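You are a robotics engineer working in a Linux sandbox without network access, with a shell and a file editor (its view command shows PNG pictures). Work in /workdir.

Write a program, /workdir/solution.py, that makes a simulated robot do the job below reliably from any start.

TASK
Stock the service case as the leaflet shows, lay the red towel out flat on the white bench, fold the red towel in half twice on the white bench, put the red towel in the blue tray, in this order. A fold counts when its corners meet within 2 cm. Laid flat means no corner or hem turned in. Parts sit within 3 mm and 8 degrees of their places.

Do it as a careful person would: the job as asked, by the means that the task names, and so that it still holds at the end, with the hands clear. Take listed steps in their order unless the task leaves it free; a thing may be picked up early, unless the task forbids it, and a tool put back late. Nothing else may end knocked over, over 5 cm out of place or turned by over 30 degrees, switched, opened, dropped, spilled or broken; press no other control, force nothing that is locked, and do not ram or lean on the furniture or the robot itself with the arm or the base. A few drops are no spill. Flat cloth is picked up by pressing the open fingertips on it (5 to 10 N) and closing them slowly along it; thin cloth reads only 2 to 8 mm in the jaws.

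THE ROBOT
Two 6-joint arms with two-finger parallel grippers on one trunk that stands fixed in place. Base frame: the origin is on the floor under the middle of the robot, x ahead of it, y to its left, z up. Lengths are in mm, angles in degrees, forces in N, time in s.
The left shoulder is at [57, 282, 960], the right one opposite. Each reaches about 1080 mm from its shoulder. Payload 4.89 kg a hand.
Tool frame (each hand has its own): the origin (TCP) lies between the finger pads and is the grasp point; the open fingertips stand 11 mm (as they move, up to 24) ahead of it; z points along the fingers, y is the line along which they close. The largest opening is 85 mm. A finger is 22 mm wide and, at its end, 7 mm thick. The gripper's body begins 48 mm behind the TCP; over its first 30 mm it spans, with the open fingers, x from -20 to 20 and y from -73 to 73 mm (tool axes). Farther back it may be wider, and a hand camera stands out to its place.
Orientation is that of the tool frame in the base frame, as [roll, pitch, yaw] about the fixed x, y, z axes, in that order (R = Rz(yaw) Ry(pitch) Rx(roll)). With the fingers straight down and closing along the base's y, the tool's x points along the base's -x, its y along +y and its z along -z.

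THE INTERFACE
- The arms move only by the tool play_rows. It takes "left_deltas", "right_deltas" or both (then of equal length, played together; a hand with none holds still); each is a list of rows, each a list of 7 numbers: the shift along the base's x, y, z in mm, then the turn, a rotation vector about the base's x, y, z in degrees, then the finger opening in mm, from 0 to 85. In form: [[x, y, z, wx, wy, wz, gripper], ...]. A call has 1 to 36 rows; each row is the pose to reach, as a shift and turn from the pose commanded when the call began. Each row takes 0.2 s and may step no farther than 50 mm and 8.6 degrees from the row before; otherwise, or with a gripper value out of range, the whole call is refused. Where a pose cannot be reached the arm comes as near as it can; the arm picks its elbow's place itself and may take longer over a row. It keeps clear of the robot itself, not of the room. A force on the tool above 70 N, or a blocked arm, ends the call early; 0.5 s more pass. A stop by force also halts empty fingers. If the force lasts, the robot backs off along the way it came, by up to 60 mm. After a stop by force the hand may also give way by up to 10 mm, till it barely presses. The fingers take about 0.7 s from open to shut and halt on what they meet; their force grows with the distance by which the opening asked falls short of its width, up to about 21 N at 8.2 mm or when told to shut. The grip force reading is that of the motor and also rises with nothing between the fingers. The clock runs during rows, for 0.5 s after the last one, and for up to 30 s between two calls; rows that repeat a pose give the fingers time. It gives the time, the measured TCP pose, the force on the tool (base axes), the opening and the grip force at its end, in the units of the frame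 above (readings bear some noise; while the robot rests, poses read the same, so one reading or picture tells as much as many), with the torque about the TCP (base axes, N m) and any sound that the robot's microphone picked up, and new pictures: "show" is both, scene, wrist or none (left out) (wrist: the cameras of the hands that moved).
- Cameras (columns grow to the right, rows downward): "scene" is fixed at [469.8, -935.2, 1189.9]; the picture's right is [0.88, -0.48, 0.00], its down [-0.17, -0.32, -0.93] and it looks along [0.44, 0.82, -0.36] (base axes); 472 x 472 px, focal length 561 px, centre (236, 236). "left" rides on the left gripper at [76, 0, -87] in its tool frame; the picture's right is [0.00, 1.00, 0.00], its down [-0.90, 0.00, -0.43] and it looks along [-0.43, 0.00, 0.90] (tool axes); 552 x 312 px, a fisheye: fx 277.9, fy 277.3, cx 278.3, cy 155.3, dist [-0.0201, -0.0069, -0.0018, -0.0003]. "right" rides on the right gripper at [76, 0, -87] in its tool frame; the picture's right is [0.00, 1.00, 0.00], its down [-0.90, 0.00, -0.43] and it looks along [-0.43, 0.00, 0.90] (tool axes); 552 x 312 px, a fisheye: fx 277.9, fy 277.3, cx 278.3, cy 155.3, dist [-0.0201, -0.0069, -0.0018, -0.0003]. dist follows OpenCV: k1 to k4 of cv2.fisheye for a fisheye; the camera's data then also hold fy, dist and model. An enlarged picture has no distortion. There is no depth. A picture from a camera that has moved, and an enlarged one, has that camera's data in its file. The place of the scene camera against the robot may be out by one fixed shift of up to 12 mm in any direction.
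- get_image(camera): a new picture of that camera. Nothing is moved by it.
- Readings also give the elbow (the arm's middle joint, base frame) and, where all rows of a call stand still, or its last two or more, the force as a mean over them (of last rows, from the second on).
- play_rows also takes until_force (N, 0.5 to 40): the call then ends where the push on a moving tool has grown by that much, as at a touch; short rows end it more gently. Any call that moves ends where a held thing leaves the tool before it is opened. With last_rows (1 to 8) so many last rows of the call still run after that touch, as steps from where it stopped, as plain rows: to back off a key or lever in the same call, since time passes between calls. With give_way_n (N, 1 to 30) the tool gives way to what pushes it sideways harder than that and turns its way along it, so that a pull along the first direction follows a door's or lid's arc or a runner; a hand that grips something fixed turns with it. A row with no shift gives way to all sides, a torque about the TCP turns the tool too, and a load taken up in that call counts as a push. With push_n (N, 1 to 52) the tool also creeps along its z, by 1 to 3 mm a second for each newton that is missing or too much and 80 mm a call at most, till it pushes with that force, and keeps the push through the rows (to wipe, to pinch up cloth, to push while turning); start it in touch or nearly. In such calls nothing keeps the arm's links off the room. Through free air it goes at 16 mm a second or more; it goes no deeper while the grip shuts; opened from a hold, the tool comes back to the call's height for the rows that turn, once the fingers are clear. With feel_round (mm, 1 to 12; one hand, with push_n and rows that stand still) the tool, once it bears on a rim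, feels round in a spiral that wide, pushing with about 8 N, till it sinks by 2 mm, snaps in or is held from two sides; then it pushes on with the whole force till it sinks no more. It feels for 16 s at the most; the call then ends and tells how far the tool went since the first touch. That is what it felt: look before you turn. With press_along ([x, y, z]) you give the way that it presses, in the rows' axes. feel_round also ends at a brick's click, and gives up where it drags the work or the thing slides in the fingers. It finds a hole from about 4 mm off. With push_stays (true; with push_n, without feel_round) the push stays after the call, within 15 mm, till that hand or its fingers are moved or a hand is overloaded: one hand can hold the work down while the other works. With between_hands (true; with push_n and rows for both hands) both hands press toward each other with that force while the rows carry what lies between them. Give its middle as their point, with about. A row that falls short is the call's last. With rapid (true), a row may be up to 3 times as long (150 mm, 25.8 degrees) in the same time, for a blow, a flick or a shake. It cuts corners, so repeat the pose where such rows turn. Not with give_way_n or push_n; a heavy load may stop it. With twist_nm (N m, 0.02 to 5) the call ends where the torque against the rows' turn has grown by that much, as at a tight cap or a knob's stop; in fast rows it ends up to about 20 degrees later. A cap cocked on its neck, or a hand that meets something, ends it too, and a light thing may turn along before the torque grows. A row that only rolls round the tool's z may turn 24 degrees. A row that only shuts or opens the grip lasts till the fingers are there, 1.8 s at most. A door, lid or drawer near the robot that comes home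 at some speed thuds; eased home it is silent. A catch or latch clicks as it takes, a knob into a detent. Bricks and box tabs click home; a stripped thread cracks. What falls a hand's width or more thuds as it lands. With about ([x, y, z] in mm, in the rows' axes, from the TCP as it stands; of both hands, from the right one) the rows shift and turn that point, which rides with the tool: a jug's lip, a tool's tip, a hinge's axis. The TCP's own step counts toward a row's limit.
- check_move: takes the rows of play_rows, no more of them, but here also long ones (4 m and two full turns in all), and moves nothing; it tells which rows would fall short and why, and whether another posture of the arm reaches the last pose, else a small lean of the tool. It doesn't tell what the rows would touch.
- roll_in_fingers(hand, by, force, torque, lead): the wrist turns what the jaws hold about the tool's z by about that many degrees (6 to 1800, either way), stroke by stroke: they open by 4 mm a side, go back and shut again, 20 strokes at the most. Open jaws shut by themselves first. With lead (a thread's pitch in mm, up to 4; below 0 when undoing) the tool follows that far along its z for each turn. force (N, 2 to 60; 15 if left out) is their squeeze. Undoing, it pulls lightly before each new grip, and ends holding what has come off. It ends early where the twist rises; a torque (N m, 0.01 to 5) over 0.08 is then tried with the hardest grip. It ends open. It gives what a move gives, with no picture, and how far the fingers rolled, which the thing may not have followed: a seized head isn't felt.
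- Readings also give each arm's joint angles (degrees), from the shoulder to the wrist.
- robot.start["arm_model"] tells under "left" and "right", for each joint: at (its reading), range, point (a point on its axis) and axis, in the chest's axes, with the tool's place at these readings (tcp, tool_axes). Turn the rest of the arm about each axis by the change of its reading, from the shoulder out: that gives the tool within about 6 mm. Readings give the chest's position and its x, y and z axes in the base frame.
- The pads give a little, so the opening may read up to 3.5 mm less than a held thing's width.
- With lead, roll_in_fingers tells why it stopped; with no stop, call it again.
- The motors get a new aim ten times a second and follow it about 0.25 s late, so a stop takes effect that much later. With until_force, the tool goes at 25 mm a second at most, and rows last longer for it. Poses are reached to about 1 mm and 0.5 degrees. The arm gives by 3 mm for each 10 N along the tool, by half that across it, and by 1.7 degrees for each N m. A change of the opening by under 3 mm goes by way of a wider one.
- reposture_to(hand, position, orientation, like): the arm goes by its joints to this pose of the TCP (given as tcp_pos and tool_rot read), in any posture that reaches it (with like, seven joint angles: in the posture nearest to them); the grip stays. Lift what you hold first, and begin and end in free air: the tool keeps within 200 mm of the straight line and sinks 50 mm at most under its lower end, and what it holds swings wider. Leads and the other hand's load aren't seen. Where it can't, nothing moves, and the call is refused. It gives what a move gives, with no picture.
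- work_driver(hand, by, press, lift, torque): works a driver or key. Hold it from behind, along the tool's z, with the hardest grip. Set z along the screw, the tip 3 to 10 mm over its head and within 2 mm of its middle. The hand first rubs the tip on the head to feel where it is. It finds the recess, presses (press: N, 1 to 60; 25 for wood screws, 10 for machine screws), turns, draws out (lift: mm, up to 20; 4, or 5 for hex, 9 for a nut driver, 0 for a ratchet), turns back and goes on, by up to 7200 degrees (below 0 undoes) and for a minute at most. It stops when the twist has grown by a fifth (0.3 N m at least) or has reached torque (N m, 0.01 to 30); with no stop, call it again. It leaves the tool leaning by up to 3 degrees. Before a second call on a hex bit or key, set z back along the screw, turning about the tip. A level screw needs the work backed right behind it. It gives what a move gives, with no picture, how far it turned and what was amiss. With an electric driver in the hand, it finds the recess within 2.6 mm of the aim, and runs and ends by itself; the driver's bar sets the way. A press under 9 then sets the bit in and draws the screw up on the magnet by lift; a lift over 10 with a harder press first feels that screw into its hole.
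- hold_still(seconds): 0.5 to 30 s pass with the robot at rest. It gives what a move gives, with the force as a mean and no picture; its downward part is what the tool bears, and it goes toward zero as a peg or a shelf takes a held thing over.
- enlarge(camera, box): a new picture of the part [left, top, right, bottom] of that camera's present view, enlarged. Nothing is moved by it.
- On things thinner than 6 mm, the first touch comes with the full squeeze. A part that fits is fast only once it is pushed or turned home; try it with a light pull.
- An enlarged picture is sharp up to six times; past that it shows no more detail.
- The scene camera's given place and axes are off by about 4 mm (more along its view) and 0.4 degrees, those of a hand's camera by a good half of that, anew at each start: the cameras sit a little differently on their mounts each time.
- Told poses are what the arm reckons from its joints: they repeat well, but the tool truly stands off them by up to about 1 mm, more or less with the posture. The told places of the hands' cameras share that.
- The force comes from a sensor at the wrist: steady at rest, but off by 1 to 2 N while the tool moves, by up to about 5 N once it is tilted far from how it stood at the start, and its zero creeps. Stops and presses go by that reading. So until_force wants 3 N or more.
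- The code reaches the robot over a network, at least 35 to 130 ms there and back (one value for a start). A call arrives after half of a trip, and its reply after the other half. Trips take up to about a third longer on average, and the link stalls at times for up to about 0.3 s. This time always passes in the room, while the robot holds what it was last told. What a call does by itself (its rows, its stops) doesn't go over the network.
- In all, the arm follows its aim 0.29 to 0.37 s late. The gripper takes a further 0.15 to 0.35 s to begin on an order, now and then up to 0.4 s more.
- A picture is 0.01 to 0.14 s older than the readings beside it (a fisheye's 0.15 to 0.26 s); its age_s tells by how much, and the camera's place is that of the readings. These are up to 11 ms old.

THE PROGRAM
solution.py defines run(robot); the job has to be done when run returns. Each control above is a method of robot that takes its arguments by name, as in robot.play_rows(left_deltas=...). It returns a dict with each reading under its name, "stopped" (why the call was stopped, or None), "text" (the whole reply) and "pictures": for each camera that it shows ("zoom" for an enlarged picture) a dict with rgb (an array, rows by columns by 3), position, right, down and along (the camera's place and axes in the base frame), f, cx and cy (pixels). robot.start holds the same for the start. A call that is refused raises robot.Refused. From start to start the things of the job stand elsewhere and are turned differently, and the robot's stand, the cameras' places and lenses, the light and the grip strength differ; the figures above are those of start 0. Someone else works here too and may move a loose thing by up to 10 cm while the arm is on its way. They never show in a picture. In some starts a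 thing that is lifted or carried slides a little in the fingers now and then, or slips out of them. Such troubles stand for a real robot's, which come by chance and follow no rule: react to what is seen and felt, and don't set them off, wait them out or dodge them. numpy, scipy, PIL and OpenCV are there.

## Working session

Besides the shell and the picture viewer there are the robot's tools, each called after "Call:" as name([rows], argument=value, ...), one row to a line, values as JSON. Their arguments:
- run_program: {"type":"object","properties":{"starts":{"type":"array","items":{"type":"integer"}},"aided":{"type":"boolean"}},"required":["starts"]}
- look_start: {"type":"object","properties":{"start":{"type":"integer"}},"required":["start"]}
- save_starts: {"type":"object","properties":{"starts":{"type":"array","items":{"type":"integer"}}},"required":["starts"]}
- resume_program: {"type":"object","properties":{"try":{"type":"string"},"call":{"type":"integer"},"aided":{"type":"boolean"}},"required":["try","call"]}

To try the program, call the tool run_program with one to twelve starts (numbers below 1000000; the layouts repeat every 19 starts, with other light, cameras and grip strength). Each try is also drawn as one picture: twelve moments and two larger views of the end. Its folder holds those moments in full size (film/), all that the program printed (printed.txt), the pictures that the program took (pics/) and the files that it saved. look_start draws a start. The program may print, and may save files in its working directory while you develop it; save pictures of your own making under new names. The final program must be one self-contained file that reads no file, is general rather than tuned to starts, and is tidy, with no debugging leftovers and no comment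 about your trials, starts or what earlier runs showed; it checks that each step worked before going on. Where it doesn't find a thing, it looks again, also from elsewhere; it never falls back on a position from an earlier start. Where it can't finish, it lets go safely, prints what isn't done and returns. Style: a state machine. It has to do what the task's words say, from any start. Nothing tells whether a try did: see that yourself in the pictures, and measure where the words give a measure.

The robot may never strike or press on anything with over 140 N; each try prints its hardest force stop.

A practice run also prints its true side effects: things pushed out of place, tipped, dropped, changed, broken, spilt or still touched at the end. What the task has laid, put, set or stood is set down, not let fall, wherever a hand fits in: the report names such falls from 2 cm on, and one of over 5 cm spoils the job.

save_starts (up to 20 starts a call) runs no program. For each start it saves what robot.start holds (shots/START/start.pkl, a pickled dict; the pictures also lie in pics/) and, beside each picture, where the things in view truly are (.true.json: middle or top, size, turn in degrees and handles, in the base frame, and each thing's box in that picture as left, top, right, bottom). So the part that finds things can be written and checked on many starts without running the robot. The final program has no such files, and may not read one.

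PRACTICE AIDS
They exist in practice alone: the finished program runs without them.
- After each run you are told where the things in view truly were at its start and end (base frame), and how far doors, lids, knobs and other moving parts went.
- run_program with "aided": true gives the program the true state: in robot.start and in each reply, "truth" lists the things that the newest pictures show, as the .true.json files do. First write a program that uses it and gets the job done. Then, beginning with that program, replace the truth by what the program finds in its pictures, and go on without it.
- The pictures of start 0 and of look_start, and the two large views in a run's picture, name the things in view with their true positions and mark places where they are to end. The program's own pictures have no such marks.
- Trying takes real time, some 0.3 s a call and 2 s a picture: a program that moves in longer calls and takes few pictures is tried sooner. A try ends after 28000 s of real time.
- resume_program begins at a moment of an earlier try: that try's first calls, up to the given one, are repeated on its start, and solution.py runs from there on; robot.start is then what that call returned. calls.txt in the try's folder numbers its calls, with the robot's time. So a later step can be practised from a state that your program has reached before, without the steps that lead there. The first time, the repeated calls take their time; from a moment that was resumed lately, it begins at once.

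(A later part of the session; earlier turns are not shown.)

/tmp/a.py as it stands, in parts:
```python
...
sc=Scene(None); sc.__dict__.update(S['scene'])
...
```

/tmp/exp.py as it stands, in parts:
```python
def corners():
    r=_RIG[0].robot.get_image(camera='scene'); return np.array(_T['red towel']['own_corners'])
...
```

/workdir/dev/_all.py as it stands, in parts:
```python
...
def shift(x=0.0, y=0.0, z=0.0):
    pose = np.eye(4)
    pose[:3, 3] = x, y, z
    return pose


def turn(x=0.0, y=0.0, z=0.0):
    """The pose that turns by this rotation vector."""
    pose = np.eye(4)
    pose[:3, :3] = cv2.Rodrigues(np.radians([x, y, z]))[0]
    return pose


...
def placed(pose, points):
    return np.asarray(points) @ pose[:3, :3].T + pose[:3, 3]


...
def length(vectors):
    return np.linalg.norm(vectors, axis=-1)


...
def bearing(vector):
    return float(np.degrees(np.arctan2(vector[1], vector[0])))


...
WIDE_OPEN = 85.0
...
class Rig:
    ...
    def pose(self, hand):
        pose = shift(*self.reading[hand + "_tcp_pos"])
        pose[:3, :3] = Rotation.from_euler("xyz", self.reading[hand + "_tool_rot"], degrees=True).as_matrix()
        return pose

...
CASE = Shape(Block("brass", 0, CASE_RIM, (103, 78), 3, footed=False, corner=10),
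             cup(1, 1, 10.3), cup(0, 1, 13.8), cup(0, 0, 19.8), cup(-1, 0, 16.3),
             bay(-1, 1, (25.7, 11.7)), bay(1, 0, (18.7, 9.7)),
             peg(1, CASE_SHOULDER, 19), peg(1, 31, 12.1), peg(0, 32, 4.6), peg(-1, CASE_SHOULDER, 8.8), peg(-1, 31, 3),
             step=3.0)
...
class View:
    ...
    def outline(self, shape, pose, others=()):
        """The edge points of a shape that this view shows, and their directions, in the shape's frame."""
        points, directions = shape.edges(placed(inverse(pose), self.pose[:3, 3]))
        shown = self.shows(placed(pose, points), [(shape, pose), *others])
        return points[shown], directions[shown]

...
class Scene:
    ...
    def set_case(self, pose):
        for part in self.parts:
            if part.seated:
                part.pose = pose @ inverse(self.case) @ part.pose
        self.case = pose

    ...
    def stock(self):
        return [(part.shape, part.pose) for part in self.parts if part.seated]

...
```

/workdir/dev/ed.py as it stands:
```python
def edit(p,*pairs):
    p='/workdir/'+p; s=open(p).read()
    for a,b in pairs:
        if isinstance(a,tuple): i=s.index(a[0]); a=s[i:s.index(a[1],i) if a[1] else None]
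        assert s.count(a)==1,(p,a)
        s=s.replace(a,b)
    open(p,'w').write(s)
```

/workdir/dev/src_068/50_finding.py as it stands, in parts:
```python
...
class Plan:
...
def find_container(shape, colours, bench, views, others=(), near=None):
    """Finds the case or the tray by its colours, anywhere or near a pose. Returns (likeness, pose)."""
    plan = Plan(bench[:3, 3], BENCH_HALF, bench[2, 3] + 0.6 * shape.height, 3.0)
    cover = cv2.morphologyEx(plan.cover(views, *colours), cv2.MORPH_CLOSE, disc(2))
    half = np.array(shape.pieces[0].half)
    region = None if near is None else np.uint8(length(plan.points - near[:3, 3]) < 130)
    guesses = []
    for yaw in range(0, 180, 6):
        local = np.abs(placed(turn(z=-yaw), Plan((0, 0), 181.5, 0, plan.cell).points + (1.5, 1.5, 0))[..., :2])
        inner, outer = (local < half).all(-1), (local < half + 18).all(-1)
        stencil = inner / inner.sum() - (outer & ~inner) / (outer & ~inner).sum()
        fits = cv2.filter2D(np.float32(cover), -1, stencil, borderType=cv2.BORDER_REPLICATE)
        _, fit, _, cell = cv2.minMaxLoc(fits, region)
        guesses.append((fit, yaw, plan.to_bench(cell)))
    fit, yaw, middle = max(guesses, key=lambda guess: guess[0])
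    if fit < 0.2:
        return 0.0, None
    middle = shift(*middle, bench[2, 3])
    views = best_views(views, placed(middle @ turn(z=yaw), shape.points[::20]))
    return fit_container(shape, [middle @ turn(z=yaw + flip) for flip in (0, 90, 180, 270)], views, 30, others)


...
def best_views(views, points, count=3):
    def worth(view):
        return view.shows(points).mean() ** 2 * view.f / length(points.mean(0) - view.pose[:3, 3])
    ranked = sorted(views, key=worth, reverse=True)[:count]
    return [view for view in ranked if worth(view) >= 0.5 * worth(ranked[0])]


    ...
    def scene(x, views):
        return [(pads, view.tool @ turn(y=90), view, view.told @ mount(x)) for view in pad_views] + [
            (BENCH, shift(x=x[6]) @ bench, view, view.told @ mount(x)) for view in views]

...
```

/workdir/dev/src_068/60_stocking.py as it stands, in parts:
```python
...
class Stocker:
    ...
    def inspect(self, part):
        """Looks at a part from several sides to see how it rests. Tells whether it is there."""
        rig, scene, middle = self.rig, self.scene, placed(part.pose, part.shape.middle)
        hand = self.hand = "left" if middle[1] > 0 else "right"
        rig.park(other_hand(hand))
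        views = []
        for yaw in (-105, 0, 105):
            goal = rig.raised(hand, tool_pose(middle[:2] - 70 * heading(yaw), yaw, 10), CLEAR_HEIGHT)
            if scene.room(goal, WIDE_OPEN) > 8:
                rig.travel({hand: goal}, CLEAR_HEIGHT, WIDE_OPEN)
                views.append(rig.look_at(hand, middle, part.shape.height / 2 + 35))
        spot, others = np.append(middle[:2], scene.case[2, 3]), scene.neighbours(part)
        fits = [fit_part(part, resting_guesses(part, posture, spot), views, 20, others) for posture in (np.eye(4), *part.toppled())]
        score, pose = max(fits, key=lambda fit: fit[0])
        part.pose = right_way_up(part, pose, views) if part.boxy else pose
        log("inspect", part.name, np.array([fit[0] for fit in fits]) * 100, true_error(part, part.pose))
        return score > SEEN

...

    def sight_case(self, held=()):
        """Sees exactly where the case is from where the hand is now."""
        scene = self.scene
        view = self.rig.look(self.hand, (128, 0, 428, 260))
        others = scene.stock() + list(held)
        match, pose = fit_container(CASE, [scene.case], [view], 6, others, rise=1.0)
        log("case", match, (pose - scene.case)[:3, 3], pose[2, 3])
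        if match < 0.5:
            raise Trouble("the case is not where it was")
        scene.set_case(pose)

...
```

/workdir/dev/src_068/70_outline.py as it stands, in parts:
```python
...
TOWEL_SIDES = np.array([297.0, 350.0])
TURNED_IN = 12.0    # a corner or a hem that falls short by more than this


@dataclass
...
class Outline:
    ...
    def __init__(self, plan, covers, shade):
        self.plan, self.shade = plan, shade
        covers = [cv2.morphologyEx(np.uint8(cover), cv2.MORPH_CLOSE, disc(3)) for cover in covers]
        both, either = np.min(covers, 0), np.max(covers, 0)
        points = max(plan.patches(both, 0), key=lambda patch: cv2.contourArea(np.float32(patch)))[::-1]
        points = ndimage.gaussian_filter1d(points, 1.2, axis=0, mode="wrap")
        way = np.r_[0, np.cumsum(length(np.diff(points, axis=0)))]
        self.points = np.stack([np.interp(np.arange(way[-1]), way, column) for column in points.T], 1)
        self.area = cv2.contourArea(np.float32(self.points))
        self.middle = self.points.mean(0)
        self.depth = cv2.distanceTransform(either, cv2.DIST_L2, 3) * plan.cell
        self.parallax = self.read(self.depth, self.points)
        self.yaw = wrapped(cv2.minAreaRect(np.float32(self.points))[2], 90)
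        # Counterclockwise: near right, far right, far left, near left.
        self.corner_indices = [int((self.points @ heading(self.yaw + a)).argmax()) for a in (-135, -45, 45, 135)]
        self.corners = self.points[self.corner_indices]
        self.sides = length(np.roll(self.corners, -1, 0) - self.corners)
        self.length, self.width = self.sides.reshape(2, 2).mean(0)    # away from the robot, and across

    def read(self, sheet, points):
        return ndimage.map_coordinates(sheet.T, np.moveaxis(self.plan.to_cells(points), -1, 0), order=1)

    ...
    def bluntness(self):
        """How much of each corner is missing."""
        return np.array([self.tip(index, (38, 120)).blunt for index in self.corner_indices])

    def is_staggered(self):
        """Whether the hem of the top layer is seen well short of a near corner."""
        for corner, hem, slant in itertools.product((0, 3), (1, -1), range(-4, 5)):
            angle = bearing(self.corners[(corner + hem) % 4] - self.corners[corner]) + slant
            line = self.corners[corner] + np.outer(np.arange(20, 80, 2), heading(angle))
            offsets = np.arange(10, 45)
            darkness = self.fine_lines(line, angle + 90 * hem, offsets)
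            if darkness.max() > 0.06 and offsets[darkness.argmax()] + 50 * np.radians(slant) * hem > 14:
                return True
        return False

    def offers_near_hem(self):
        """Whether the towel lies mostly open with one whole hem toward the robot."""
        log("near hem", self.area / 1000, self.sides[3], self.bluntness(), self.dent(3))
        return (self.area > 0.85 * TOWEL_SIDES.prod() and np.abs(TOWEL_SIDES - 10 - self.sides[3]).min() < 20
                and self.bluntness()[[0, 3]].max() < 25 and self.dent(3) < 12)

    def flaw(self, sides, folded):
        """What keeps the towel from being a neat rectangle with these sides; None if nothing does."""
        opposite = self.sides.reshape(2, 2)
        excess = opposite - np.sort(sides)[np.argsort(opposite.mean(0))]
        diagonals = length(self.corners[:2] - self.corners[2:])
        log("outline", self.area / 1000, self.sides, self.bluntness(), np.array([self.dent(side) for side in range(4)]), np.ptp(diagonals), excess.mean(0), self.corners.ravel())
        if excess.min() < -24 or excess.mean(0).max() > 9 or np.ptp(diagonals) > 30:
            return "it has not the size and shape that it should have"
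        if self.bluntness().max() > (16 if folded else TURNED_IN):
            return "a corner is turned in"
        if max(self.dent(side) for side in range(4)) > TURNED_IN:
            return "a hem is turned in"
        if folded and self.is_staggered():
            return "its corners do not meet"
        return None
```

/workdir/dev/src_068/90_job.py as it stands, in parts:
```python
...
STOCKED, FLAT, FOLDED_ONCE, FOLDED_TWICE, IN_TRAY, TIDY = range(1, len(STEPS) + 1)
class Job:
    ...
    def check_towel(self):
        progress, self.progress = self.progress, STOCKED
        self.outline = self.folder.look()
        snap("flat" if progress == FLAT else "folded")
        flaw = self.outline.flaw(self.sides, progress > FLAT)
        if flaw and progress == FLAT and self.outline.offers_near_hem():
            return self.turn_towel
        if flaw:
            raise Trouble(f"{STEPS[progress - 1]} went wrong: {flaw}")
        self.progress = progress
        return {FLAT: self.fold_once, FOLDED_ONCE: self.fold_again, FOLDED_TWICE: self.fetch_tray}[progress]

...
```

```bash
cd /workdir && cat > /tmp/e.py <<'E'
exec(open('dev/ed.py').read())
edit('src/50_finding.py',
('''    if fit < 0.2:
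        return 0.0, None
    middle = shift(*middle, bench[2, 3])
    views = best_views(views, placed(middle @ turn(z=yaw), shape.points[::20]))
    return fit_container(shape, [middle @ turn(z=yaw + flip) for flip in (0, 90, 180, 270)], views, 30, others)
''','''    poses = [shift(*middle, bench[2, 3]) @ turn(z=yaw + flip) for flip in (0, 90, 180, 270)]
    if near is not None:
        # What is in it may hide which way round it stands.
        poses = [max(poses, key=lambda pose: pose[:3, 0] @ near[:3, 0]), shift(*middle - near[:2, 3]) @ near, near]
    elif fit < 0.2:
        return 0.0, None
    return fit_container(shape, poses, best_views(views, placed(poses[0], shape.points[::20])), 56 if others else 30, others)
'''))
edit('src/60_stocking.py',
('def sight_case(self, held=()):','def sight_case(self, held=(), reach=6):'),
('[scene.case], [view], 6, others, rise=1.0)','[scene.case], [view], reach, others, rise=1.0)'),
('''CLEAR_HEIGHT, WIDE_OPEN)
        self.sight_case()''','''CLEAR_HEIGHT, WIDE_OPEN)
        self.sight_case(reach=24)'''))
edit('src/70_outline.py',
('self.sides.reshape(2, 2).mean(0)    # away','self.sides.reshape(2, 2).max(0)    # away'),
('''    def is_staggered(self):''','''    def skew(self):
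        """By how much the two diagonals differ."""
        return np.ptp(length(self.corners[:2] - self.corners[2:]))

    def is_curled(self):
        """Whether the very tip of a corner seems not to lie flat."""
        return max(self.bluntness().max(), self.skew()) > CURLED

    def is_staggered(self):'''),
('''        diagonals = length(self.corners[:2] - self.corners[2:])
''',''),
('np.ptp(diagonals), excess','self.skew(), excess'),
('''if excess.min() < -24 or excess.mean(0).max() > 9 or np.ptp(diagonals) > 30:''','''shortfall = -excess.mean(0).min() if folded else -excess.min() / 2
        if shortfall > TURNED_IN or excess.mean(0).max() > 9 or self.skew() > 30:'''),
('''falls short by more than this
''','''falls short by more than this
CURLED = 9.0        # a smaller fault that is still worth another try at smoothing
'''))
edit('src/90_job.py',
('''        if flaw and progress == FLAT and self.outline.offers_near_hem():
            return self.turn_towel
''','''        if progress == FLAT and self.outline.offers_near_hem():
            if flaw or self.smoothings < 3 and self.outline.is_curled():
                return self.turn_towel
'''))
E
python3 /tmp/e.py; cat >> /tmp/a.py <<'E'
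fit_container=f0
for off in ((60,60),(-90,20),(0,-95)):
    sc.set_case(shift(*off)@sc.case); t=time.time()
    m,p=find_container(CASE,("black","brass"),sc.bench,V,sc.stock(),sc.case); print(off,m,p[:3,3],bearing(p[:3,0]),time.time()-t)
    sc.set_case(shift(*-np.array(off))@sc.case)
E
python3 /tmp/a.py | sed 's/np.float64//g' | tail -9; grep -n "shortfall" -B4 -A3 src/70_outline.py | cut -c1-140
```

```text
guess [ 986.83 -289.49  740.  ] -174.00000000000003
0.7731858038991812 [ 942.71 -305.5   738.61]
0.7731858038991812 [ 942.71 -305.5   738.61]
guess [ 983.83 -322.49  740.  ] 180.0
0.7577267376383654 [ 942.83 -305.53  738.61]
0.7824521909457411 [ 942.7  -305.4   738.61]
(60, 60) 0.5969135837775481 [ 942.22 -305.43  740.  ] -176.26699379152194 3.5887725353240967
(-90, 20) 0.6073933440367373 [ 942.15 -305.24  740.  ] -176.25607534617066 3.5154647827148438
(0, -95) 0.5611458056980089 [ 942.23 -305.33  740.  ] -176.25547656153958 3.6386237144470215
134-        """What keeps the towel from being a neat rectangle with these sides; None if nothing does."""
135-        opposite = self.sides.reshape(2, 2)
136-        excess = opposite - np.sort(sides)[np.argsort(opposite.mean(0))]
137-        log("outline", self.area / 1000, self.sides, self.bluntness(), np.array([self.dent(side) for side in range(4)]), self.skew(), ex
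138:        shortfall = -excess.mean(0).min() if folded else -excess.min() / 2
139:        if shortfall > TURNED_IN or excess.mean(0).max() > 9 or self.skew() > 30:
140-            return "it has not the size and shape that it should have"
141-        if self.bluntness().max() > (16 if folded else TURNED_IN):
142-            return "a corner is turned in"
```

```bash
cd /workdir && cat > /tmp/e.py <<'E'
exec(open('dev/ed.py').read())
edit('src/70_outline.py',
('''        shortfall = -excess.mean(0).min() if folded else -excess.min() / 2
        if shortfall > TURNED_IN or''','''        too_small = excess.min() < -2 * TURNED_IN or (folded and excess.mean(0).min() < -TURNED_IN)
        if too_small or'''))
edit('src/90_job.py',('if flaw or self.smoothings < 3 and self.outline.is_curled():','if flaw or (self.smoothings < 3 and self.outline.is_curled()):'))
E
python3 /tmp/e.py; cat src/10_geometry.py src/20_robot.py
```

```text
"""Stocks the service case, lays the red towel flat, folds it twice and puts it in the blue tray.

Lengths are in mm, angles in degrees, forces in N. A pose is a 4 x 4 matrix in the base frame.
"""
import itertools
from collections import Counter
from dataclasses import dataclass

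import cv2
import numpy as np
from scipy import ndimage
from scipy.spatial.transform import Rotation

HANDS = ("left", "right")
UP = np.array([0.0, 0.0, 1.0])


# ---------------------------------------------------------------- geometry

def shift(x=0.0, y=0.0, z=0.0):
    pose = np.eye(4)
    pose[:3, 3] = x, y, z
    return pose


def turn(x=0.0, y=0.0, z=0.0):
    """The pose that turns by this rotation vector."""
    pose = np.eye(4)
    pose[:3, :3] = cv2.Rodrigues(np.radians([x, y, z]))[0]
    return pose


def turn_about(point, vector):
    return shift(*point) @ turn(*vector) @ shift(*-np.asarray(point))


def inverse(pose):
    return np.linalg.inv(pose)


def placed(pose, points):
    return np.asarray(points) @ pose[:3, :3].T + pose[:3, 3]


def rotation_vector(pose):
    return Rotation.from_matrix(pose[:3, :3]).as_rotvec(degrees=True)


def length(vectors):
    return np.linalg.norm(vectors, axis=-1)


def unit(vectors):
    return vectors / np.maximum(length(vectors), 1e-9)[..., None]


def wrapped(angle, period=360.0):
    return (angle + period / 2) % period - period / 2


def bearing(vector):
    return float(np.degrees(np.arctan2(vector[1], vector[0])))


def heading(angle):
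    return np.array([np.cos(np.radians(angle)), np.sin(np.radians(angle))])


def angle_between(a, b):
    return np.degrees(np.arccos(np.clip((unit(a) * unit(b)).sum(-1), -1, 1)))


def is_upright(pose):
    return pose[2, 2] > 0.95


def swing(a, b):
    """The shortest turn that takes direction a to direction b."""
    return turn(*(unit(np.cross(a, b)) * angle_between(a, b)))


def tool_pose(position, yaw=0.0, lean=0.0):
    """Fingers down, the camera facing along yaw, the fingertips swung that way by lean."""
    return shift(*position) @ turn(z=yaw) @ turn(y=180.0 - lean)


# ---------------------------------------------------------------- the robot

WIDE_OPEN = 85.0
PAD_HALF_WIDTH = 11.0
KNUCKLE_RADIUS = 75.0
HAND_SPINE = ((0, 0, -70), (35, 0, -100), (0, 0, -170))
SIDE = {"left": 1, "right": -1}


class Trouble(Exception):
    """A step did not go as planned."""


def other_hand(hand):
    return HANDS[hand == "left"]


def fingertip(gap):
    """How far the fingertips stand ahead of the TCP at this opening."""
    return np.sqrt(57.0 ** 2 - (gap / 2 - 5.5) ** 2) - 33.0


def hand_boxes(gap):
    """The hand as boxes in its tool frame: rows of low corner and high corner."""
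    tip, inner = fingertip(gap), gap / 2
    finger = [((-11, inner, tip - 40), (11, inner + 7.5, tip)),
              ((-8, inner, tip - 42), (8, inner + 14, tip - 6)),
              ((-15, inner, tip - 62), (15, inner + 33, tip - 40)),
              ((-20, inner + 5, -100), (20, max(inner + 33, 60), tip - 62))]
    mirrored = [((a[0], -b[1], a[2]), (b[0], -a[1], b[2])) for a, b in finger]
    body = [((-20, -68, -100), (20, 68, -48)), ((-39, -39, -300), (39, 39, -98)),
            ((-56, -18, -119), (-29, 18, -81)), ((30, -15, -125), (99, 15, -82))]
    return np.array(finger + mirrored + body, float)


def box_distance(boxes, points):
    """Distance from points to the nearest box; below 0 inside."""
    beyond = np.maximum(boxes[:, None, 0] - points, points - boxes[:, None, 1])
    return (length(np.maximum(beyond, 0)) + np.minimum(beyond.max(-1), 0)).min(0)


def lowest_of_hand(pose, gap):
    return (hand_boxes(gap) * pose[2, :3]).min(1).sum(1).min() + pose[2, 3]


class Arm:
    """What one arm can reach in the posture that it starts in."""

    def __init__(self, model, chest):
        points, axes = np.array(model["point"]) + chest, unit(np.array(model["axis"]))
        across = axes[1]
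        flat = points - np.outer(points @ across, across)
        self.base = points[0]
        self.bench = shift(935, 0, BENCH_HEIGHT)    # a cautious guess until the bench is measured
        self.offset = (points[5] - points[0]) @ across
        self.upper, self.fore = length(flat[3] - flat[1]), length(flat[4] - flat[3])
        self.wrist = abs((points[6] - points[5]) @ axes[5])
        self.hand = abs((np.array(model["tcp"]) + chest - points[5]) @ axes[6])
        self.bend_limit, self.roll_limit = model["range"][4][1], model["range"][6][1]

    def azimuth(self, pose):
        centre = pose[:3, 3] - self.hand * pose[:3, 2] - self.base
        return bearing(centre) - np.degrees(np.arcsin(self.offset / max(length(centre[:2]), 200.0)))

    def knuckles(self, pose):
        """The middles of the three wrist joints, from the forearm's end outward."""
        across = np.append(heading(self.azimuth(pose) + 90), 0)
        last = pose[:3, 3] - self.hand * pose[:3, 2]
        middle = last - self.wrist * unit(np.cross(pose[:3, 2], across))
        return np.array([middle - self.offset * across, middle, last])

    def slack(self, pose):
        """Room to spare at this tool pose; below 0 where the arm cannot take it or would meet furniture."""
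        knuckles = self.knuckles(pose)
        outward = np.append(heading(self.azimuth(pose)), 0)
        end, link = knuckles[0] - self.base, knuckles[2] - knuckles[1]
        span = length(end)
        opening = np.arccos(np.clip((span ** 2 + self.fore ** 2 - self.upper ** 2) / (2 * span * self.fore), -1, 1))
        bend = np.degrees(np.arctan2(end @ outward, end[2]) + opening + np.arctan2(link[2], link @ outward))
        roll = angle_between(pose[:3, 0], -link)
        sideways = abs(90 - angle_between(pose[:3, 2], np.cross(UP, outward)))
        wrist = placed(inverse(self.bench), np.vstack([knuckles, placed(pose, HAND_SPINE)]))
        room = min(box_distance(BENCH_SPACE, wrist[:3]).min(), box_distance(CABINET_SPACE, wrist).min())
        return min(self.upper + self.fore - 8 - span, span - 260, 3 * (self.bend_limit - 4 - bend),
                   3 * (self.roll_limit - 6 - roll), 3 * (68 - sideways), room - KNUCKLE_RADIUS)

    def reaching(self, tips, gap=0.0, level=False):
        """The tool pose for this pose of the fingertips, leant outward as far as the reach needs; else None.

        With level, it leans only about the line along which the fingers close.
        """
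        axis = np.append(heading(self.azimuth(tips) + 90), 0)
        if level:
            axis = tips[:3, 1] * np.sign(tips[:3, 1] @ axis)
        for lean in range(0, 38 if level else 52, 2):
            pose = turn_about(tips[:3, 3], -lean * axis) @ tips @ shift(z=-fingertip(gap))
            if self.slack(pose) > 3:
                return pose
        return None

    def path(self, start, end):
        """A straight path as a function of 0..1 that rolls the wrist the way its range allows."""
        def split(pose):
            lean = swing(-UP, pose[:3, 2])
            middle = self.azimuth(pose)
            yaw = middle + wrapped(bearing(-(inverse(lean) @ pose)[:3, 0]) - middle)
            return np.r_[pose[:3, 3], rotation_vector(lean), yaw]

        def at(share):
            v = first + share * (last - first)
            return shift(*v[:3]) @ turn(*v[3:6]) @ tool_pose((0, 0, 0), v[6])

        first, last = split(start), split(end)
        change = last - first
        return at, length(change[:3]), length(change[3:6]) + abs(change[6])


class Rig:
    """The robot's controls, in terms of poses."""

    def __init__(self, robot):
        self.robot = robot
        self.reading = robot.start
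        chest = np.array(robot.start["chest position"])
        self.arm = {hand: Arm(robot.start["arm_model"][hand], chest) for hand in HANDS}
        self.grip = {hand: min(self.gap(hand), WIDE_OPEN) for hand in HANDS}
        self.lens = robot.start["pictures"]
        self.mount = {hand: inverse(self.pose(hand)) @ camera_pose(self.lens[hand]) for hand in HANDS}
        self.mount_error = {hand: np.eye(4) for hand in HANDS}
        self.balance = {hand: white_balance(self.lens[hand]["rgb"]) for hand in HANDS}

    def pose(self, hand):
        pose = shift(*self.reading[hand + "_tcp_pos"])
        pose[:3, :3] = Rotation.from_euler("xyz", self.reading[hand + "_tool_rot"], degrees=True).as_matrix()
        return pose

    def gap(self, hand):
        return self.reading[hand + "_finger_gap"]

    def force(self, hand):
        return np.array(self.reading[hand + "_force"])

    def arms_apart(self, poses):
        """Whether the wrists and hands keep clear of each other at these two tool poses."""
        left, right = (np.vstack([self.arm[hand].knuckles(poses[hand]), placed(poses[hand], HAND_SPINE)]) for hand in HANDS)
        return length(left[:, None] - right).min() > 135

    def play(self, tracks, **options):
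        """Plays, for each hand, a list of (pose, opening). Returns why it stopped early, or None."""
        count = len(next(iter(tracks.values())))
        origin = {hand: self.pose(hand) for hand in tracks}
        done = 0
        while done < count:
            rows = {hand: [] for hand in tracks}
            for index in range(done, min(done + 36, count)):
                for hand, track in tracks.items():
                    pose, self.grip[hand] = track[index]
                    rows[hand].append([float(v) for v in (
                        *(pose[:3, 3] - origin[hand][:3, 3]),
                        *rotation_vector(pose @ inverse(origin[hand])), self.grip[hand])])
                done = index + 1
                if any(length(np.array(r[-1][3:6])) > 120 for r in rows.values()):
                    break
            self.reading = self.robot.play_rows(**{hand + "_deltas": r for hand, r in rows.items()}, **options)
            if self.reading["stopped"]:
                return self.reading["stopped"]
            origin = {hand: track[done - 1][0] for hand, track in tracks.items()}
        return None

    def move(self, goals, speed=220.0, grip=None, rest=0, **options):
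        """Moves hands together along straight lines through their goal poses."""
        goals = {hand: [self.pose(hand), *np.reshape(poses, (-1, 4, 4))] for hand, poses in goals.items()}
        tracks = {hand: [] for hand in goals}
        for leg in range(1, len(next(iter(goals.values())))):
            paths = {hand: self.arm[hand].path(*poses[leg - 1:leg + 1]) for hand, poses in goals.items()}
            count = max(int(np.ceil(max(way / (0.2 * speed), angle / 7.5, 1))) for _, way, angle in paths.values())
            for hand, (at, _, _) in paths.items():
                opening = self.grip[hand] if grip is None else grip
                tracks[hand] += [(at(row / count), opening) for row in range(1, count + 1)]
        return self.play({hand: track + track[-1:] * rest for hand, track in tracks.items()}, **options)

    def go(self, goals, speed=220.0, grip=None, rest=0):
        """A move through free air, which has to arrive."""
        stopped = self.move(goals, speed, grip, rest)
        for hand, poses in goals.items():
            if stopped or length((self.pose(hand) - np.reshape(poses, (-1, 4, 4))[-1])[:3, 3]) > 8:
                raise Trouble(stopped or f"the {hand} hand did not get where it was sent")

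    def raised(self, hand, pose, height):
        """The pose lifted to at least this height, drawn toward the shoulder as far as the reach needs."""
        arm, pose = self.arm[hand], shift(z=max(height - pose[2, 3], 0)) @ pose
        inward = unit(arm.base[:2] - pose[:2, 3])
        nearer = (shift(*(inward * way)) @ pose for way in range(0, 300, 4))
        return next((near for near in nearer if arm.slack(near) > 2), pose)

    def travel(self, goals, height, grip=None, speed=220.0):
        """Rises to a height, crosses over and comes down to the goals."""
        self.go({hand: [self.raised(hand, self.pose(hand), height), self.raised(hand, goal, height), goal]
                 for hand, goal in goals.items()}, speed, grip, rest=1)

    def park(self, hand):
        goal = tool_pose((520, SIDE[hand] * 470, 1050))
        if length((self.pose(hand) - goal)[:3, 3]) > 20:
            self.travel({hand: goal}, BENCH_HEIGHT + 170)

    def settle(self, hand, goal):
        """Takes out what is left between the hand and its goal in free air."""
        for _ in range(3):
            error = inverse(goal) @ self.pose(hand)
            if length(error[:3, 3]) < 0.3 and length(rotation_vector(error)) < 0.3:
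                break
            self.move({hand: goal}, speed=60, rest=1)

    def set_grip(self, hands, opening, steps=1):
        self.play({hand: [(self.pose(hand), gap) for gap in
                          [*np.linspace(np.clip(self.gap(hand), 0, WIDE_OPEN), opening, steps + 1)[1:], opening, opening]]
                   for hand in hands})

    def look(self, hand, box):
        """An enlarged picture of a part of the hand camera's view."""
        picture = self.robot.enlarge(camera=hand, box=[int(v) for v in box])["pictures"]["zoom"]
        return View(picture, hand, self.pose(hand), self.gap(hand), self.mount[hand], self.mount_error[hand], self.balance[hand])

    def look_at(self, hand, points, margin=15.0):
        """An enlarged picture that holds these points with a margin round them."""
        lens = self.lens[hand]
        seen = placed(inverse(self.pose(hand) @ self.mount[hand]), np.reshape(points, (-1, 3)))
        angle = np.radians(angle_between(seen, UP))
        angle = angle * np.polyval([*lens["dist"][::-1], 1], angle ** 2)
        pixels = unit(seen[:, :2]) * angle[:, None] * lens["f"] + (lens["cx"], lens["cy"])
        size = np.array(lens["rgb"].shape[1::-1])
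        middle = np.clip((pixels.max(0) + pixels.min(0)) / 2, 30, size - 30)
        half = np.maximum(np.ptp(pixels, axis=0) / 2 + margin * lens["f"] / length(seen).mean(), 46)
        return self.look(hand, [*np.maximum(middle - half, 0), *np.minimum(middle + half, size)])
```

```bash
cd /workdir && cat src/30_shapes.py src/82_spreading.py
```

```text
# ---------------------------------------------------------------- the things

def spaced(low, high, step):
    count = max(int(round((high - low) / step)), 1)
    return low + (np.arange(count) + 0.5) * (high - low) / count


def ring(radius, step):
    angles = spaced(0, 2 * np.pi, min(step / radius, 0.5))
    return np.c_[np.cos(angles), np.sin(angles), 0 * angles]


@dataclass
class Round:
    """An upright cylinder or blunt cone, maybe bored through."""
    colour: str
    bottom: float
    top: float
    radius: float
    top_radius: float = None
    bore: float = 0.0
    at: tuple = (0.0, 0.0)
    footed: bool = True

    def __post_init__(self):
        self.top_radius = self.top_radius or self.radius
        self.origin = np.append(self.at, 0.0)

    def radius_at(self, z):
        return np.interp(z, [self.bottom, self.top], [self.radius, self.top_radius])

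    def depth(self, points):
        r, z = length(points[..., :2] - self.at), points[..., 2]
        depth = np.minimum(self.radius_at(z) - r, np.minimum(z - self.bottom, self.top - z))
        return np.minimum(depth, r - self.bore) if self.bore else depth

    def edges(self, eye, step):
        rims = [(self.top_radius, self.top), (self.bore, self.top), (self.radius * self.footed, self.bottom)]
        for radius, z in rims:
            if radius:
                out = ring(radius, step)
                yield self.origin + radius * out + z * UP, np.cross(UP, out)
        taper = (self.top_radius - self.radius) / (self.top - self.bottom)
        cosine = (self.radius + taper * (eye[2] - self.bottom)) / max(length(eye[:2] - self.at), 1e-6)
        if abs(cosine) < 0.9:
            foreshortening = length(unit(eye - self.origin)[:2])
            z = spaced(self.bottom, self.top, step / foreshortening)[:, None]
            for side in (1, -1):
                out = np.append(heading(bearing(eye[:2] - self.at) + side * np.degrees(np.arccos(cosine))), 0)
                yield self.origin + self.radius_at(z) * out + z * UP, unit(taper * out + UP) + 0 * z

    def skin(self, step):
        for z in spaced(self.bottom, self.top, step):
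            yield self.origin + self.radius_at(z) * ring(self.radius_at(z), step) + z * UP
        for outer, z in ((self.top_radius, self.top), (self.radius, self.bottom)):
            for radius in spaced(self.bore, outer, step):
                yield self.origin + radius * ring(radius, step) + z * UP


@dataclass
class Block:
    """An upright box with blunt corners, or only its four walls."""
    colour: str
    bottom: float
    top: float
    half: tuple
    wall: float = 0.0
    at: tuple = (0.0, 0.0)
    footed: bool = True
    corner: float = 0.5

    def depth(self, points):
        inward, z = (self.half - np.abs(points[..., :2] - self.at)).min(-1), points[..., 2]
        depth = np.minimum(inward, np.minimum(z - self.bottom, self.top - z))
        return np.minimum(depth, self.wall - inward) if self.wall else depth

    def frame(self, inset, z, step):
        for axis, side in itertools.product((0, 1), (1, -1)):
            reach = self.half[axis] - max(inset, self.corner)
            along = spaced(-reach, reach, step)[:, None]
            middle = np.append(self.at, z) + side * (self.half[1 - axis] - inset) * np.eye(3)[1 - axis]
            yield middle + along * np.eye(3)[axis], np.eye(3)[axis] + 0 * along

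    def edges(self, eye, step):
        yield from self.frame(0, self.top, step)
        if self.wall:
            yield from self.frame(self.wall, self.top, step)
        if self.footed:
            yield from self.frame(0, self.bottom, step)
            z = spaced(self.bottom, self.top, step / max(length(unit(eye)[:2]), 0.1))[:, None]
            for signs in itertools.product((1, -1), repeat=2):
                yield np.append(np.multiply(signs, self.half) + self.at, 0) + z * UP, UP + 0 * z

    def skin(self, step):
        levels = [(0, z) for z in spaced(self.bottom, self.top, step)]
        levels += itertools.product(spaced(0, self.wall or min(self.half), step), (self.top, self.bottom))
        for inset, z in levels:
            yield from (points for points, _ in self.frame(inset, z, step))


class Shape:
    """A rigid thing made of Rounds and Blocks; its origin is the middle of its foot."""

    def __init__(self, *pieces, step=1.5):
        self.pieces, self.step = pieces, step
        skins = [np.vstack(list(piece.skin(2.5 * step))) for piece in pieces]
        points = np.vstack(skins)
        outside = self.depth(points) < 0.1
        self.points = points[outside]
        self.colours = np.repeat([piece.colour for piece in pieces], [len(s) for s in skins])[outside]
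        self.height = max(piece.top for piece in pieces)
        self.middle = self.height / 2 * UP

    def depth(self, points):
        return np.max([piece.depth(points) for piece in self.pieces], axis=0)

    def resting(self, pose):
        """The pose, shifted so that the shape rests on the plane z = 0 with its middle over the origin."""
        return shift(*-placed(pose, self.middle)[:2], -placed(pose, self.points)[:, 2].min()) @ pose

    def hides(self, points, eye):
        """Which points, given in the shape's frame, the shape hides from the eye."""
        rays = unit(eye - points)
        box = np.array([[self.points.min(0), self.points.max(0)]])
        near, far = (t[0] for t in ray_spans(box, points, rays))
        near = np.maximum(near, 0)
        hidden = far > near
        steps = near[hidden, None] + (far - near)[hidden, None] * np.linspace(0.01, 1, 30) ** 1.5
        hidden[hidden] = (self.depth(points[hidden, None] + rays[hidden, None] * steps[..., None]) > 0.1).any(1)
        return hidden

    def edges(self, eye):
        lines = [line for piece in self.pieces for line in piece.edges(eye, self.step)]
        return np.vstack([line[0] for line in lines]), np.vstack([line[1] for line in lines])


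def ray_spans(boxes, starts, rays):
    """Where each ray enters and leaves each box."""
    spans = (boxes[:, :, None] - starts) / np.where(np.abs(rays) < 1e-9, 1e-9, rays)
    return spans.min(1).max(-1), spans.max(1).min(-1)


@dataclass(eq=False)
class Part:
    name: str
    shape: Shape
    seat: tuple = None        # where its foot belongs in the case
    mark: tuple = None        # the colour to spot it by, and that colour's height
    grip_heights: tuple = ()  # of the fingertips over its foot
    period: float = 0.0       # the turn after which it looks the same; 0 if any
    headline: tuple = ()      # the heights between which a carton's bold top line is printed
    pose: np.ndarray = None   # where it rests; None while that is not known
    doubtful: bool = False    # whether it may have toppled
    seated: bool = False

    @property
    def boxy(self):
        return bool(self.headline)

    @property
    def entry(self):
        """The height of the peg or the rim that it meets first; the pegs are in the case's front row."""
        return PEG_TOP if self.seat[1] < 0 else CASE_RIM

    def toppled(self):
        """The postures, other than upright, in which it can come to rest."""
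        tips = [turn(y=90)] + [turn(x=90)] * self.boxy + [turn(y=180)] * bool(self.period)
        return [self.shape.resting(tip) for tip in tips]


CASE_FLOOR, CASE_SHOULDER, CASE_RIM, PEG_TOP = 5.0, 17.0, 22.0, 32.0
COLUMN, ROW = 64.0, 47.0


def leaflet():
    """The parts in the order of the leaflet's steps, with their seats as it shows them from above."""
    return [
        Part("swab tube", Shape(Round("green", 0, 71, 9.5), Round("white", 71, 82, 10)),
             (COLUMN, ROW, CASE_FLOOR), ("green", 35), (28, 57)),
        Part("rod oil bottle", Shape(Round("white", 0, 47, 13), Round("white", 47, 54, 13, 6.8, footed=False),
                                     Round("red", 54, 63, 6.5), Round("red", 63, 76, 6.5, 1.8, footed=False)),
             (0, ROW, CASE_FLOOR), ("red", 63), (21, 31)),
        Part("belt carton", Shape(Block("blue", 0, 70, (25, 11))),
             (-COLUMN, ROW, CASE_FLOOR), ("blue", 40), (32, 43, 52), 180, (54, 62)),
        Part("fuse carton", Shape(Block("orange", 0, 40, (18, 9))),
             (COLUMN, 0, CASE_FLOOR), ("orange", 22), (19, 25), 180, (27, 33)),
        Part("grease pot", Shape(Round("red", 0, 26, 19), Round("red", 26, 37, 19.8),
                                 Block("white", 37, 37.2, (14, 6), footed=False)),
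             (0, 0, CASE_FLOOR), ("red", 20), (19,), 180),
        Part("spare feed motor", Shape(Round("steel", 0, 44, 15.4), Round("dark", 44, 47, 15.4),
                                       Round("brass", 51, 58, 6)),
             (-COLUMN, 0, CASE_FLOOR), ("brass", 55), (20, 32)),
        Part("small tape roll", Shape(Round("purple", 0, 19, 21.5, bore=14.2), Round("any", 0, 19, 14.2, bore=12.7)),
             (COLUMN, -ROW, CASE_SHOULDER), ("purple", 12), (2.5, 7)),
        Part("idler spring", Shape(Round("coil", 0, 41.5, 7.1, bore=5.6)),
             (0, -ROW, CASE_FLOOR), ("coil", 21), (14, 24)),
        Part("flanged idler", Shape(Round("white", 0, 3, 13, bore=3.5), Round("white", 3, 15, 10.5, bore=3.5),
                                    Round("white", 15, 18, 13, bore=3.5)),
             (-COLUMN, -ROW, CASE_SHOULDER), ("hole", 18), (1.5,)),
    ]


def cup(column, row, bore):
    return Round("dark", CASE_FLOOR, 21, bore + 2.6, bore=bore, at=(column * COLUMN, row * ROW), footed=False)


def bay(column, row, half):
    return Block("dark", CASE_FLOOR, 21, tuple(np.add(half, 2.8)), 2.8, (column * COLUMN, row * ROW), False, 3)


def peg(column, top, radius):
    return Round("dark", CASE_FLOOR, top, radius, at=(column * COLUMN, -ROW), footed=False)


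CASE = Shape(Block("brass", 0, CASE_RIM, (103, 78), 3, footed=False, corner=10),
             cup(1, 1, 10.3), cup(0, 1, 13.8), cup(0, 0, 19.8), cup(-1, 0, 16.3),
             bay(-1, 1, (25.7, 11.7)), bay(1, 0, (18.7, 9.7)),
             peg(1, CASE_SHOULDER, 19), peg(1, 31, 12.1), peg(0, 32, 4.6), peg(-1, CASE_SHOULDER, 8.8), peg(-1, 31, 3),
             step=3.0)
SPRING_STAND = Shape(Round("orange", 0, 6, 16), Round("any", 6, 17, 4, footed=False))
TRAY = Shape(Block("blue", 0, 30, (115, 95), 4, footed=False, corner=14), step=5.0)
BENCH_HALF = (345.0, 610.0)
BENCH = Shape(Block("any", -30, 0, BENCH_HALF, footed=False), step=10.0)
BENCH_HEIGHT = 740.0
# Boxes in the bench's frame that the wrists keep out of: the bench, and the tool cabinet past its right end.
BENCH_SPACE = np.array([[(-BENCH_HALF[0], -1500, -BENCH_HEIGHT), (BENCH_HALF[0], 1500, 0)]])
CABINET_SPACE = np.array([[(170 - BENCH_HALF[0], -1500, -BENCH_HEIGHT), (BENCH_HALF[0], -BENCH_HALF[1] - 120, 250)]])


def pad_sides(gap):
    """The bright side faces of the two finger pads, in the tool frame turned by 90 degrees about its y."""
    return Shape(*(Block("any", 10, 11, (16.9, 2.55), at=(19.35 - fingertip(gap), side * (gap / 2 + 4.18)),
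                         footed=False, corner=1) for side in (1, -1)), step=0.8)


# ---------------------------------------------------------------- spreading the towel

PINCH_GAP = 40.0
PINCH_ALONG, PINCH_ASIDE = 25.0, 10.5    # from a corner to the middle of its pinch: along one hem, and in from it
STRETCH_HEIGHT = 350.0
DIAGONAL_HOLD, HEM_HOLD = 100.0, 155.0    # bearing from the left hand's corner into the cloth; mirrored for the right


class Spreader(TowelHands):
    """Moves that lay the towel out flat. They take it by pinching up its corners, one hand after the other."""

    def __init__(self, rig, scene):
        super().__init__(rig, scene)
        self.span = None    # between the fingertips when the towel is just taut
        self.drop = None    # how far the towel hangs down from the hand that took it last
        self.twists = {}    # each hand's yaw, counted from the bearing of its corner into the cloth
        self.tip_ranks = itertools.cycle((0, 1, 0, 2))
        self.trailing_holds = itertools.cycle((100, 105, 150, 65))

    def plan_pinch(self, hand, tip, hem):
        """How to pinch a corner along its left (1) or right (-1) hem, the way that cloth folds best.

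        Returns the hand, its pose, its twist and the direction from the outer finger to the inner one; else None.
        """
        along = tip.inward + hem * np.clip(tip.angle, 40, 100) / 2
        middle = tip.point + PINCH_ALONG * heading(along) + PINCH_ASIDE * heading(along - 90 * hem)
        for sense in (SIDE[hand], -SIDE[hand]):
            pose = self.pressing_pose(hand, middle, along + 90 * sense, PINCH_GAP, tilt=turn(*-heading(along + 90)))
            if pose is not None and middle[0] > self.edge + 10 and self.scene.room(pose, PINCH_GAP) > 3 and all(
                    self.rig.arms_apart({hand: pose, other: self.rig.pose(other)}) for other in self.holds):
                return hand, pose, 45 * hem + 90 * sense, heading(along)
        return None

    def plan_pinches(self, hands, tips):
        """The best pinch for each tip that can be reached: where it can, along the hem that lies free farther."""
        pinches = []
        for tip in tips:
            ways = sorted(itertools.product(hands, (1, -1)), key=lambda way: (
                -SIDE[way[0]] * (tip.point[1] + 100), -tip.runs[way[1]] - 8 * way[1] * SIDE[way[0]]))
            pinches += itertools.islice(filter(None, (self.plan_pinch(hand, tip, hem) for hand, hem in ways)), 1)
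        return pinches

    def pinch(self, hand, pose, twist, along):
        """Presses on the cloth and closes the outer finger toward the inner one."""
        rig = self.rig
        self.come_down({hand: pose}, PINCH_GAP)
        gaps = [PINCH_GAP] * 3 + [*np.linspace(PINCH_GAP, 0, 10), 0, 0]
        self.holds[hand], self.twists[hand] = tool_pose((0, 0, 0)), twist
        rig.play({hand: [(shift(*(along * (PINCH_GAP - gap) / 2)) @ rig.pose(hand), gap) for gap in gaps]}, push_n=6)
        rig.go({hand: shift(z=8) @ rig.pose(hand)}, speed=40)
        log("twist", hand, twist); snap("pinched")
        if rig.gap(hand) < 1.7:
            self.let_go([hand])
            raise Trouble("the pinch caught too little cloth")

    def take_any_tip(self, outline):
        """Pinches a tip of the lying towel, not always the same one."""
        pinches = self.plan_pinches(HANDS, sorted(outline.tips(), key=lambda tip: -tip.quality))
        if not pinches:
            raise Trouble("the towel shows no tip to take")
        self.drop = length(TOWEL_SIDES) - 85
        self.pinch(*pinches[next(self.tip_ranks) % len(pinches)])

    def take_corner(self, outline, tips, direction):
        """Pinches, with the free hand, the tip that best juts out in this direction. Tells whether there was one."""
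        outward = heading(direction)
        tips = [tip for tip in tips if tip.point @ outward > (outline.points @ outward).max() - 60]
        log("free", [(np.int_(t.point), int(t.inward), round(float(t.quality), 2), [int(r) for r in t.runs.values()]) for t in outline.tips() if t.point @ outward > (outline.points @ outward).max() - 60], len(tips))
        tips.sort(key=lambda tip: -tip.point @ outward - 80 * tip.quality)
        pinches = self.plan_pinches([other_hand(*self.holds)], tips)
        if pinches:
            self.pinch(*pinches[0])
            self.drop = length(TOWEL_SIDES) - 42
        else:
            held = self.rig.pose(*self.holds)[:3, 3]
            self.drop = np.clip(length(outline.points - held[:2]).max() + 0.7 * (held[2] - self.level), 260, 420)
        return bool(pinches)

    def let_older_go(self):
        self.let_go(list(self.holds)[:1])

    def set_holds(self, inward, span=0.0):
        """Sets how the held corners are turned and how far apart they are."""
        for hand in self.holds:
            yaw = np.clip(wrapped(self.twists[hand] - SIDE[hand] * inward), -120, 120)
            self.holds[hand] = tool_pose((0, SIDE[hand] * span / 2, 0), yaw)

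    def draw_out(self):
        """Lets the towel hang from one hand and trails its lowest corner onto the bench. Returns where that points."""
        (hand,) = self.holds
        rig, side, lane = self.rig, SIDE[hand], self.scene.lane
        first = min(lane + 90 - side * 190, 290)
        way = [(self.edge + 120 + np.clip((y - lane) / 5, -55, 15), y, z, 0, 0) for y, z in (
            (first, 455), (first, self.drop + 15), (first + side * 290, self.drop - 95),
            (first + side * (self.drop + 45), 150))]
        self.set_holds(next(self.trailing_holds))
        rig.park(other_hand(hand))
        rig.go({hand: rig.raised(hand, rig.pose(hand), self.level + 340)}, speed=150)
        self.carry(way[:1], speed=130, rest=2)
        snap("hang")
        self.carry(way[1:], speed=100)
        self.scene.towel = np.array([self.edge + 120, first + side * 280])
        return -90 * side

    def stretch(self, inward):
        """Lifts the towel and moves the hands apart until it begins to pull."""
        def pull_at(span):
            self.set_holds(inward, span)
            self.carry([(self.edge + 110, self.scene.lane, STRETCH_HEIGHT, 0, 0)], speed=120, rest=2)
            return (rig.force("right") - rig.force("left"))[1] / 2

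        rig = self.rig
        left, right = (placed(rig.pose(hand), fingertip(0) * UP) for hand in HANDS)
        span = max(length(left - right) - 40, 160)
        rig.go({hand: rig.raised(hand, rig.pose(hand), self.level + 170) for hand in HANDS}, speed=120)
        slack_pull = pull_at(span)
        while span < length(TOWEL_SIDES) - 75:
            span += 10
            pull = pull_at(span) - slack_pull
            log("pull", span, pull)
            if pull > 1.0:
                break
        snap("stretched")
        self.span = span - 5

    def holds_diagonal(self):
        return self.span > length(TOWEL_SIDES) - 102

    def holds_hem(self):
        return TOWEL_SIDES.min() - 125 < self.span < TOWEL_SIDES.max() - 35

    def lay_doubled(self):
        """Lays the towel down as it hangs from its diagonal, its free corners pointing away."""
        self.set_holds(DIAGONAL_HOLD, self.span)
        way = (340, 260), (340, 205), (130, 105), (45, 15), (40, 4)
        self.carry([(self.edge + x, self.scene.lane, z, 0, 0) for x, z in way], speed=90)
        self.scene.towel = np.array([self.edge + 170, self.scene.lane])

    def lay_open(self):
        """Draws the hanging towel up over the bench's edge, which smooths it, and lays the held hem down."""
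        depth = TOWEL_SIDES[int(self.span + 90 < TOWEL_SIDES.mean())]
        end, lane = self.edge + TOWEL_SIDES.max() - 10, self.scene.lane
        for inward in (HEM_HOLD, HEM_HOLD + 20):
            self.set_holds(inward, self.span)
            if all(self.scene.room(poses[0], PINCH_GAP) > 12 for poses in self.tool_poses([(end, lane, 0, 0, 0)]).values()):
                break
        self.carry([(self.edge - 40, lane, STRETCH_HEIGHT, 0, 0)], speed=100, rest=2)
        self.carry([(self.edge - 30, lane, depth - 130, 0, 0)], speed=100, rest=2)
        self.carry([(self.edge + 150, lane, 0.34 * depth, 0, 0), (end - 20, lane, 22, 0, 0), (end, lane, 12, 0, 0)], speed=80)
        self.let_go(HANDS)
```

```bash
cd /workdir && python3 dev/final.py && cp solution.py dev/final_v2.py && rm -rf dev/src_069 && cp -r src dev/src_069 && python3 dev/names.py solution.py | grep -v "^unused"; python3 -c "
import solution" && python3 -m pyflakes solution.py 2>&1 | head
```

```text
2269 lines; longest 132
once __post_init__
python3.13: No module named pyflakes
```

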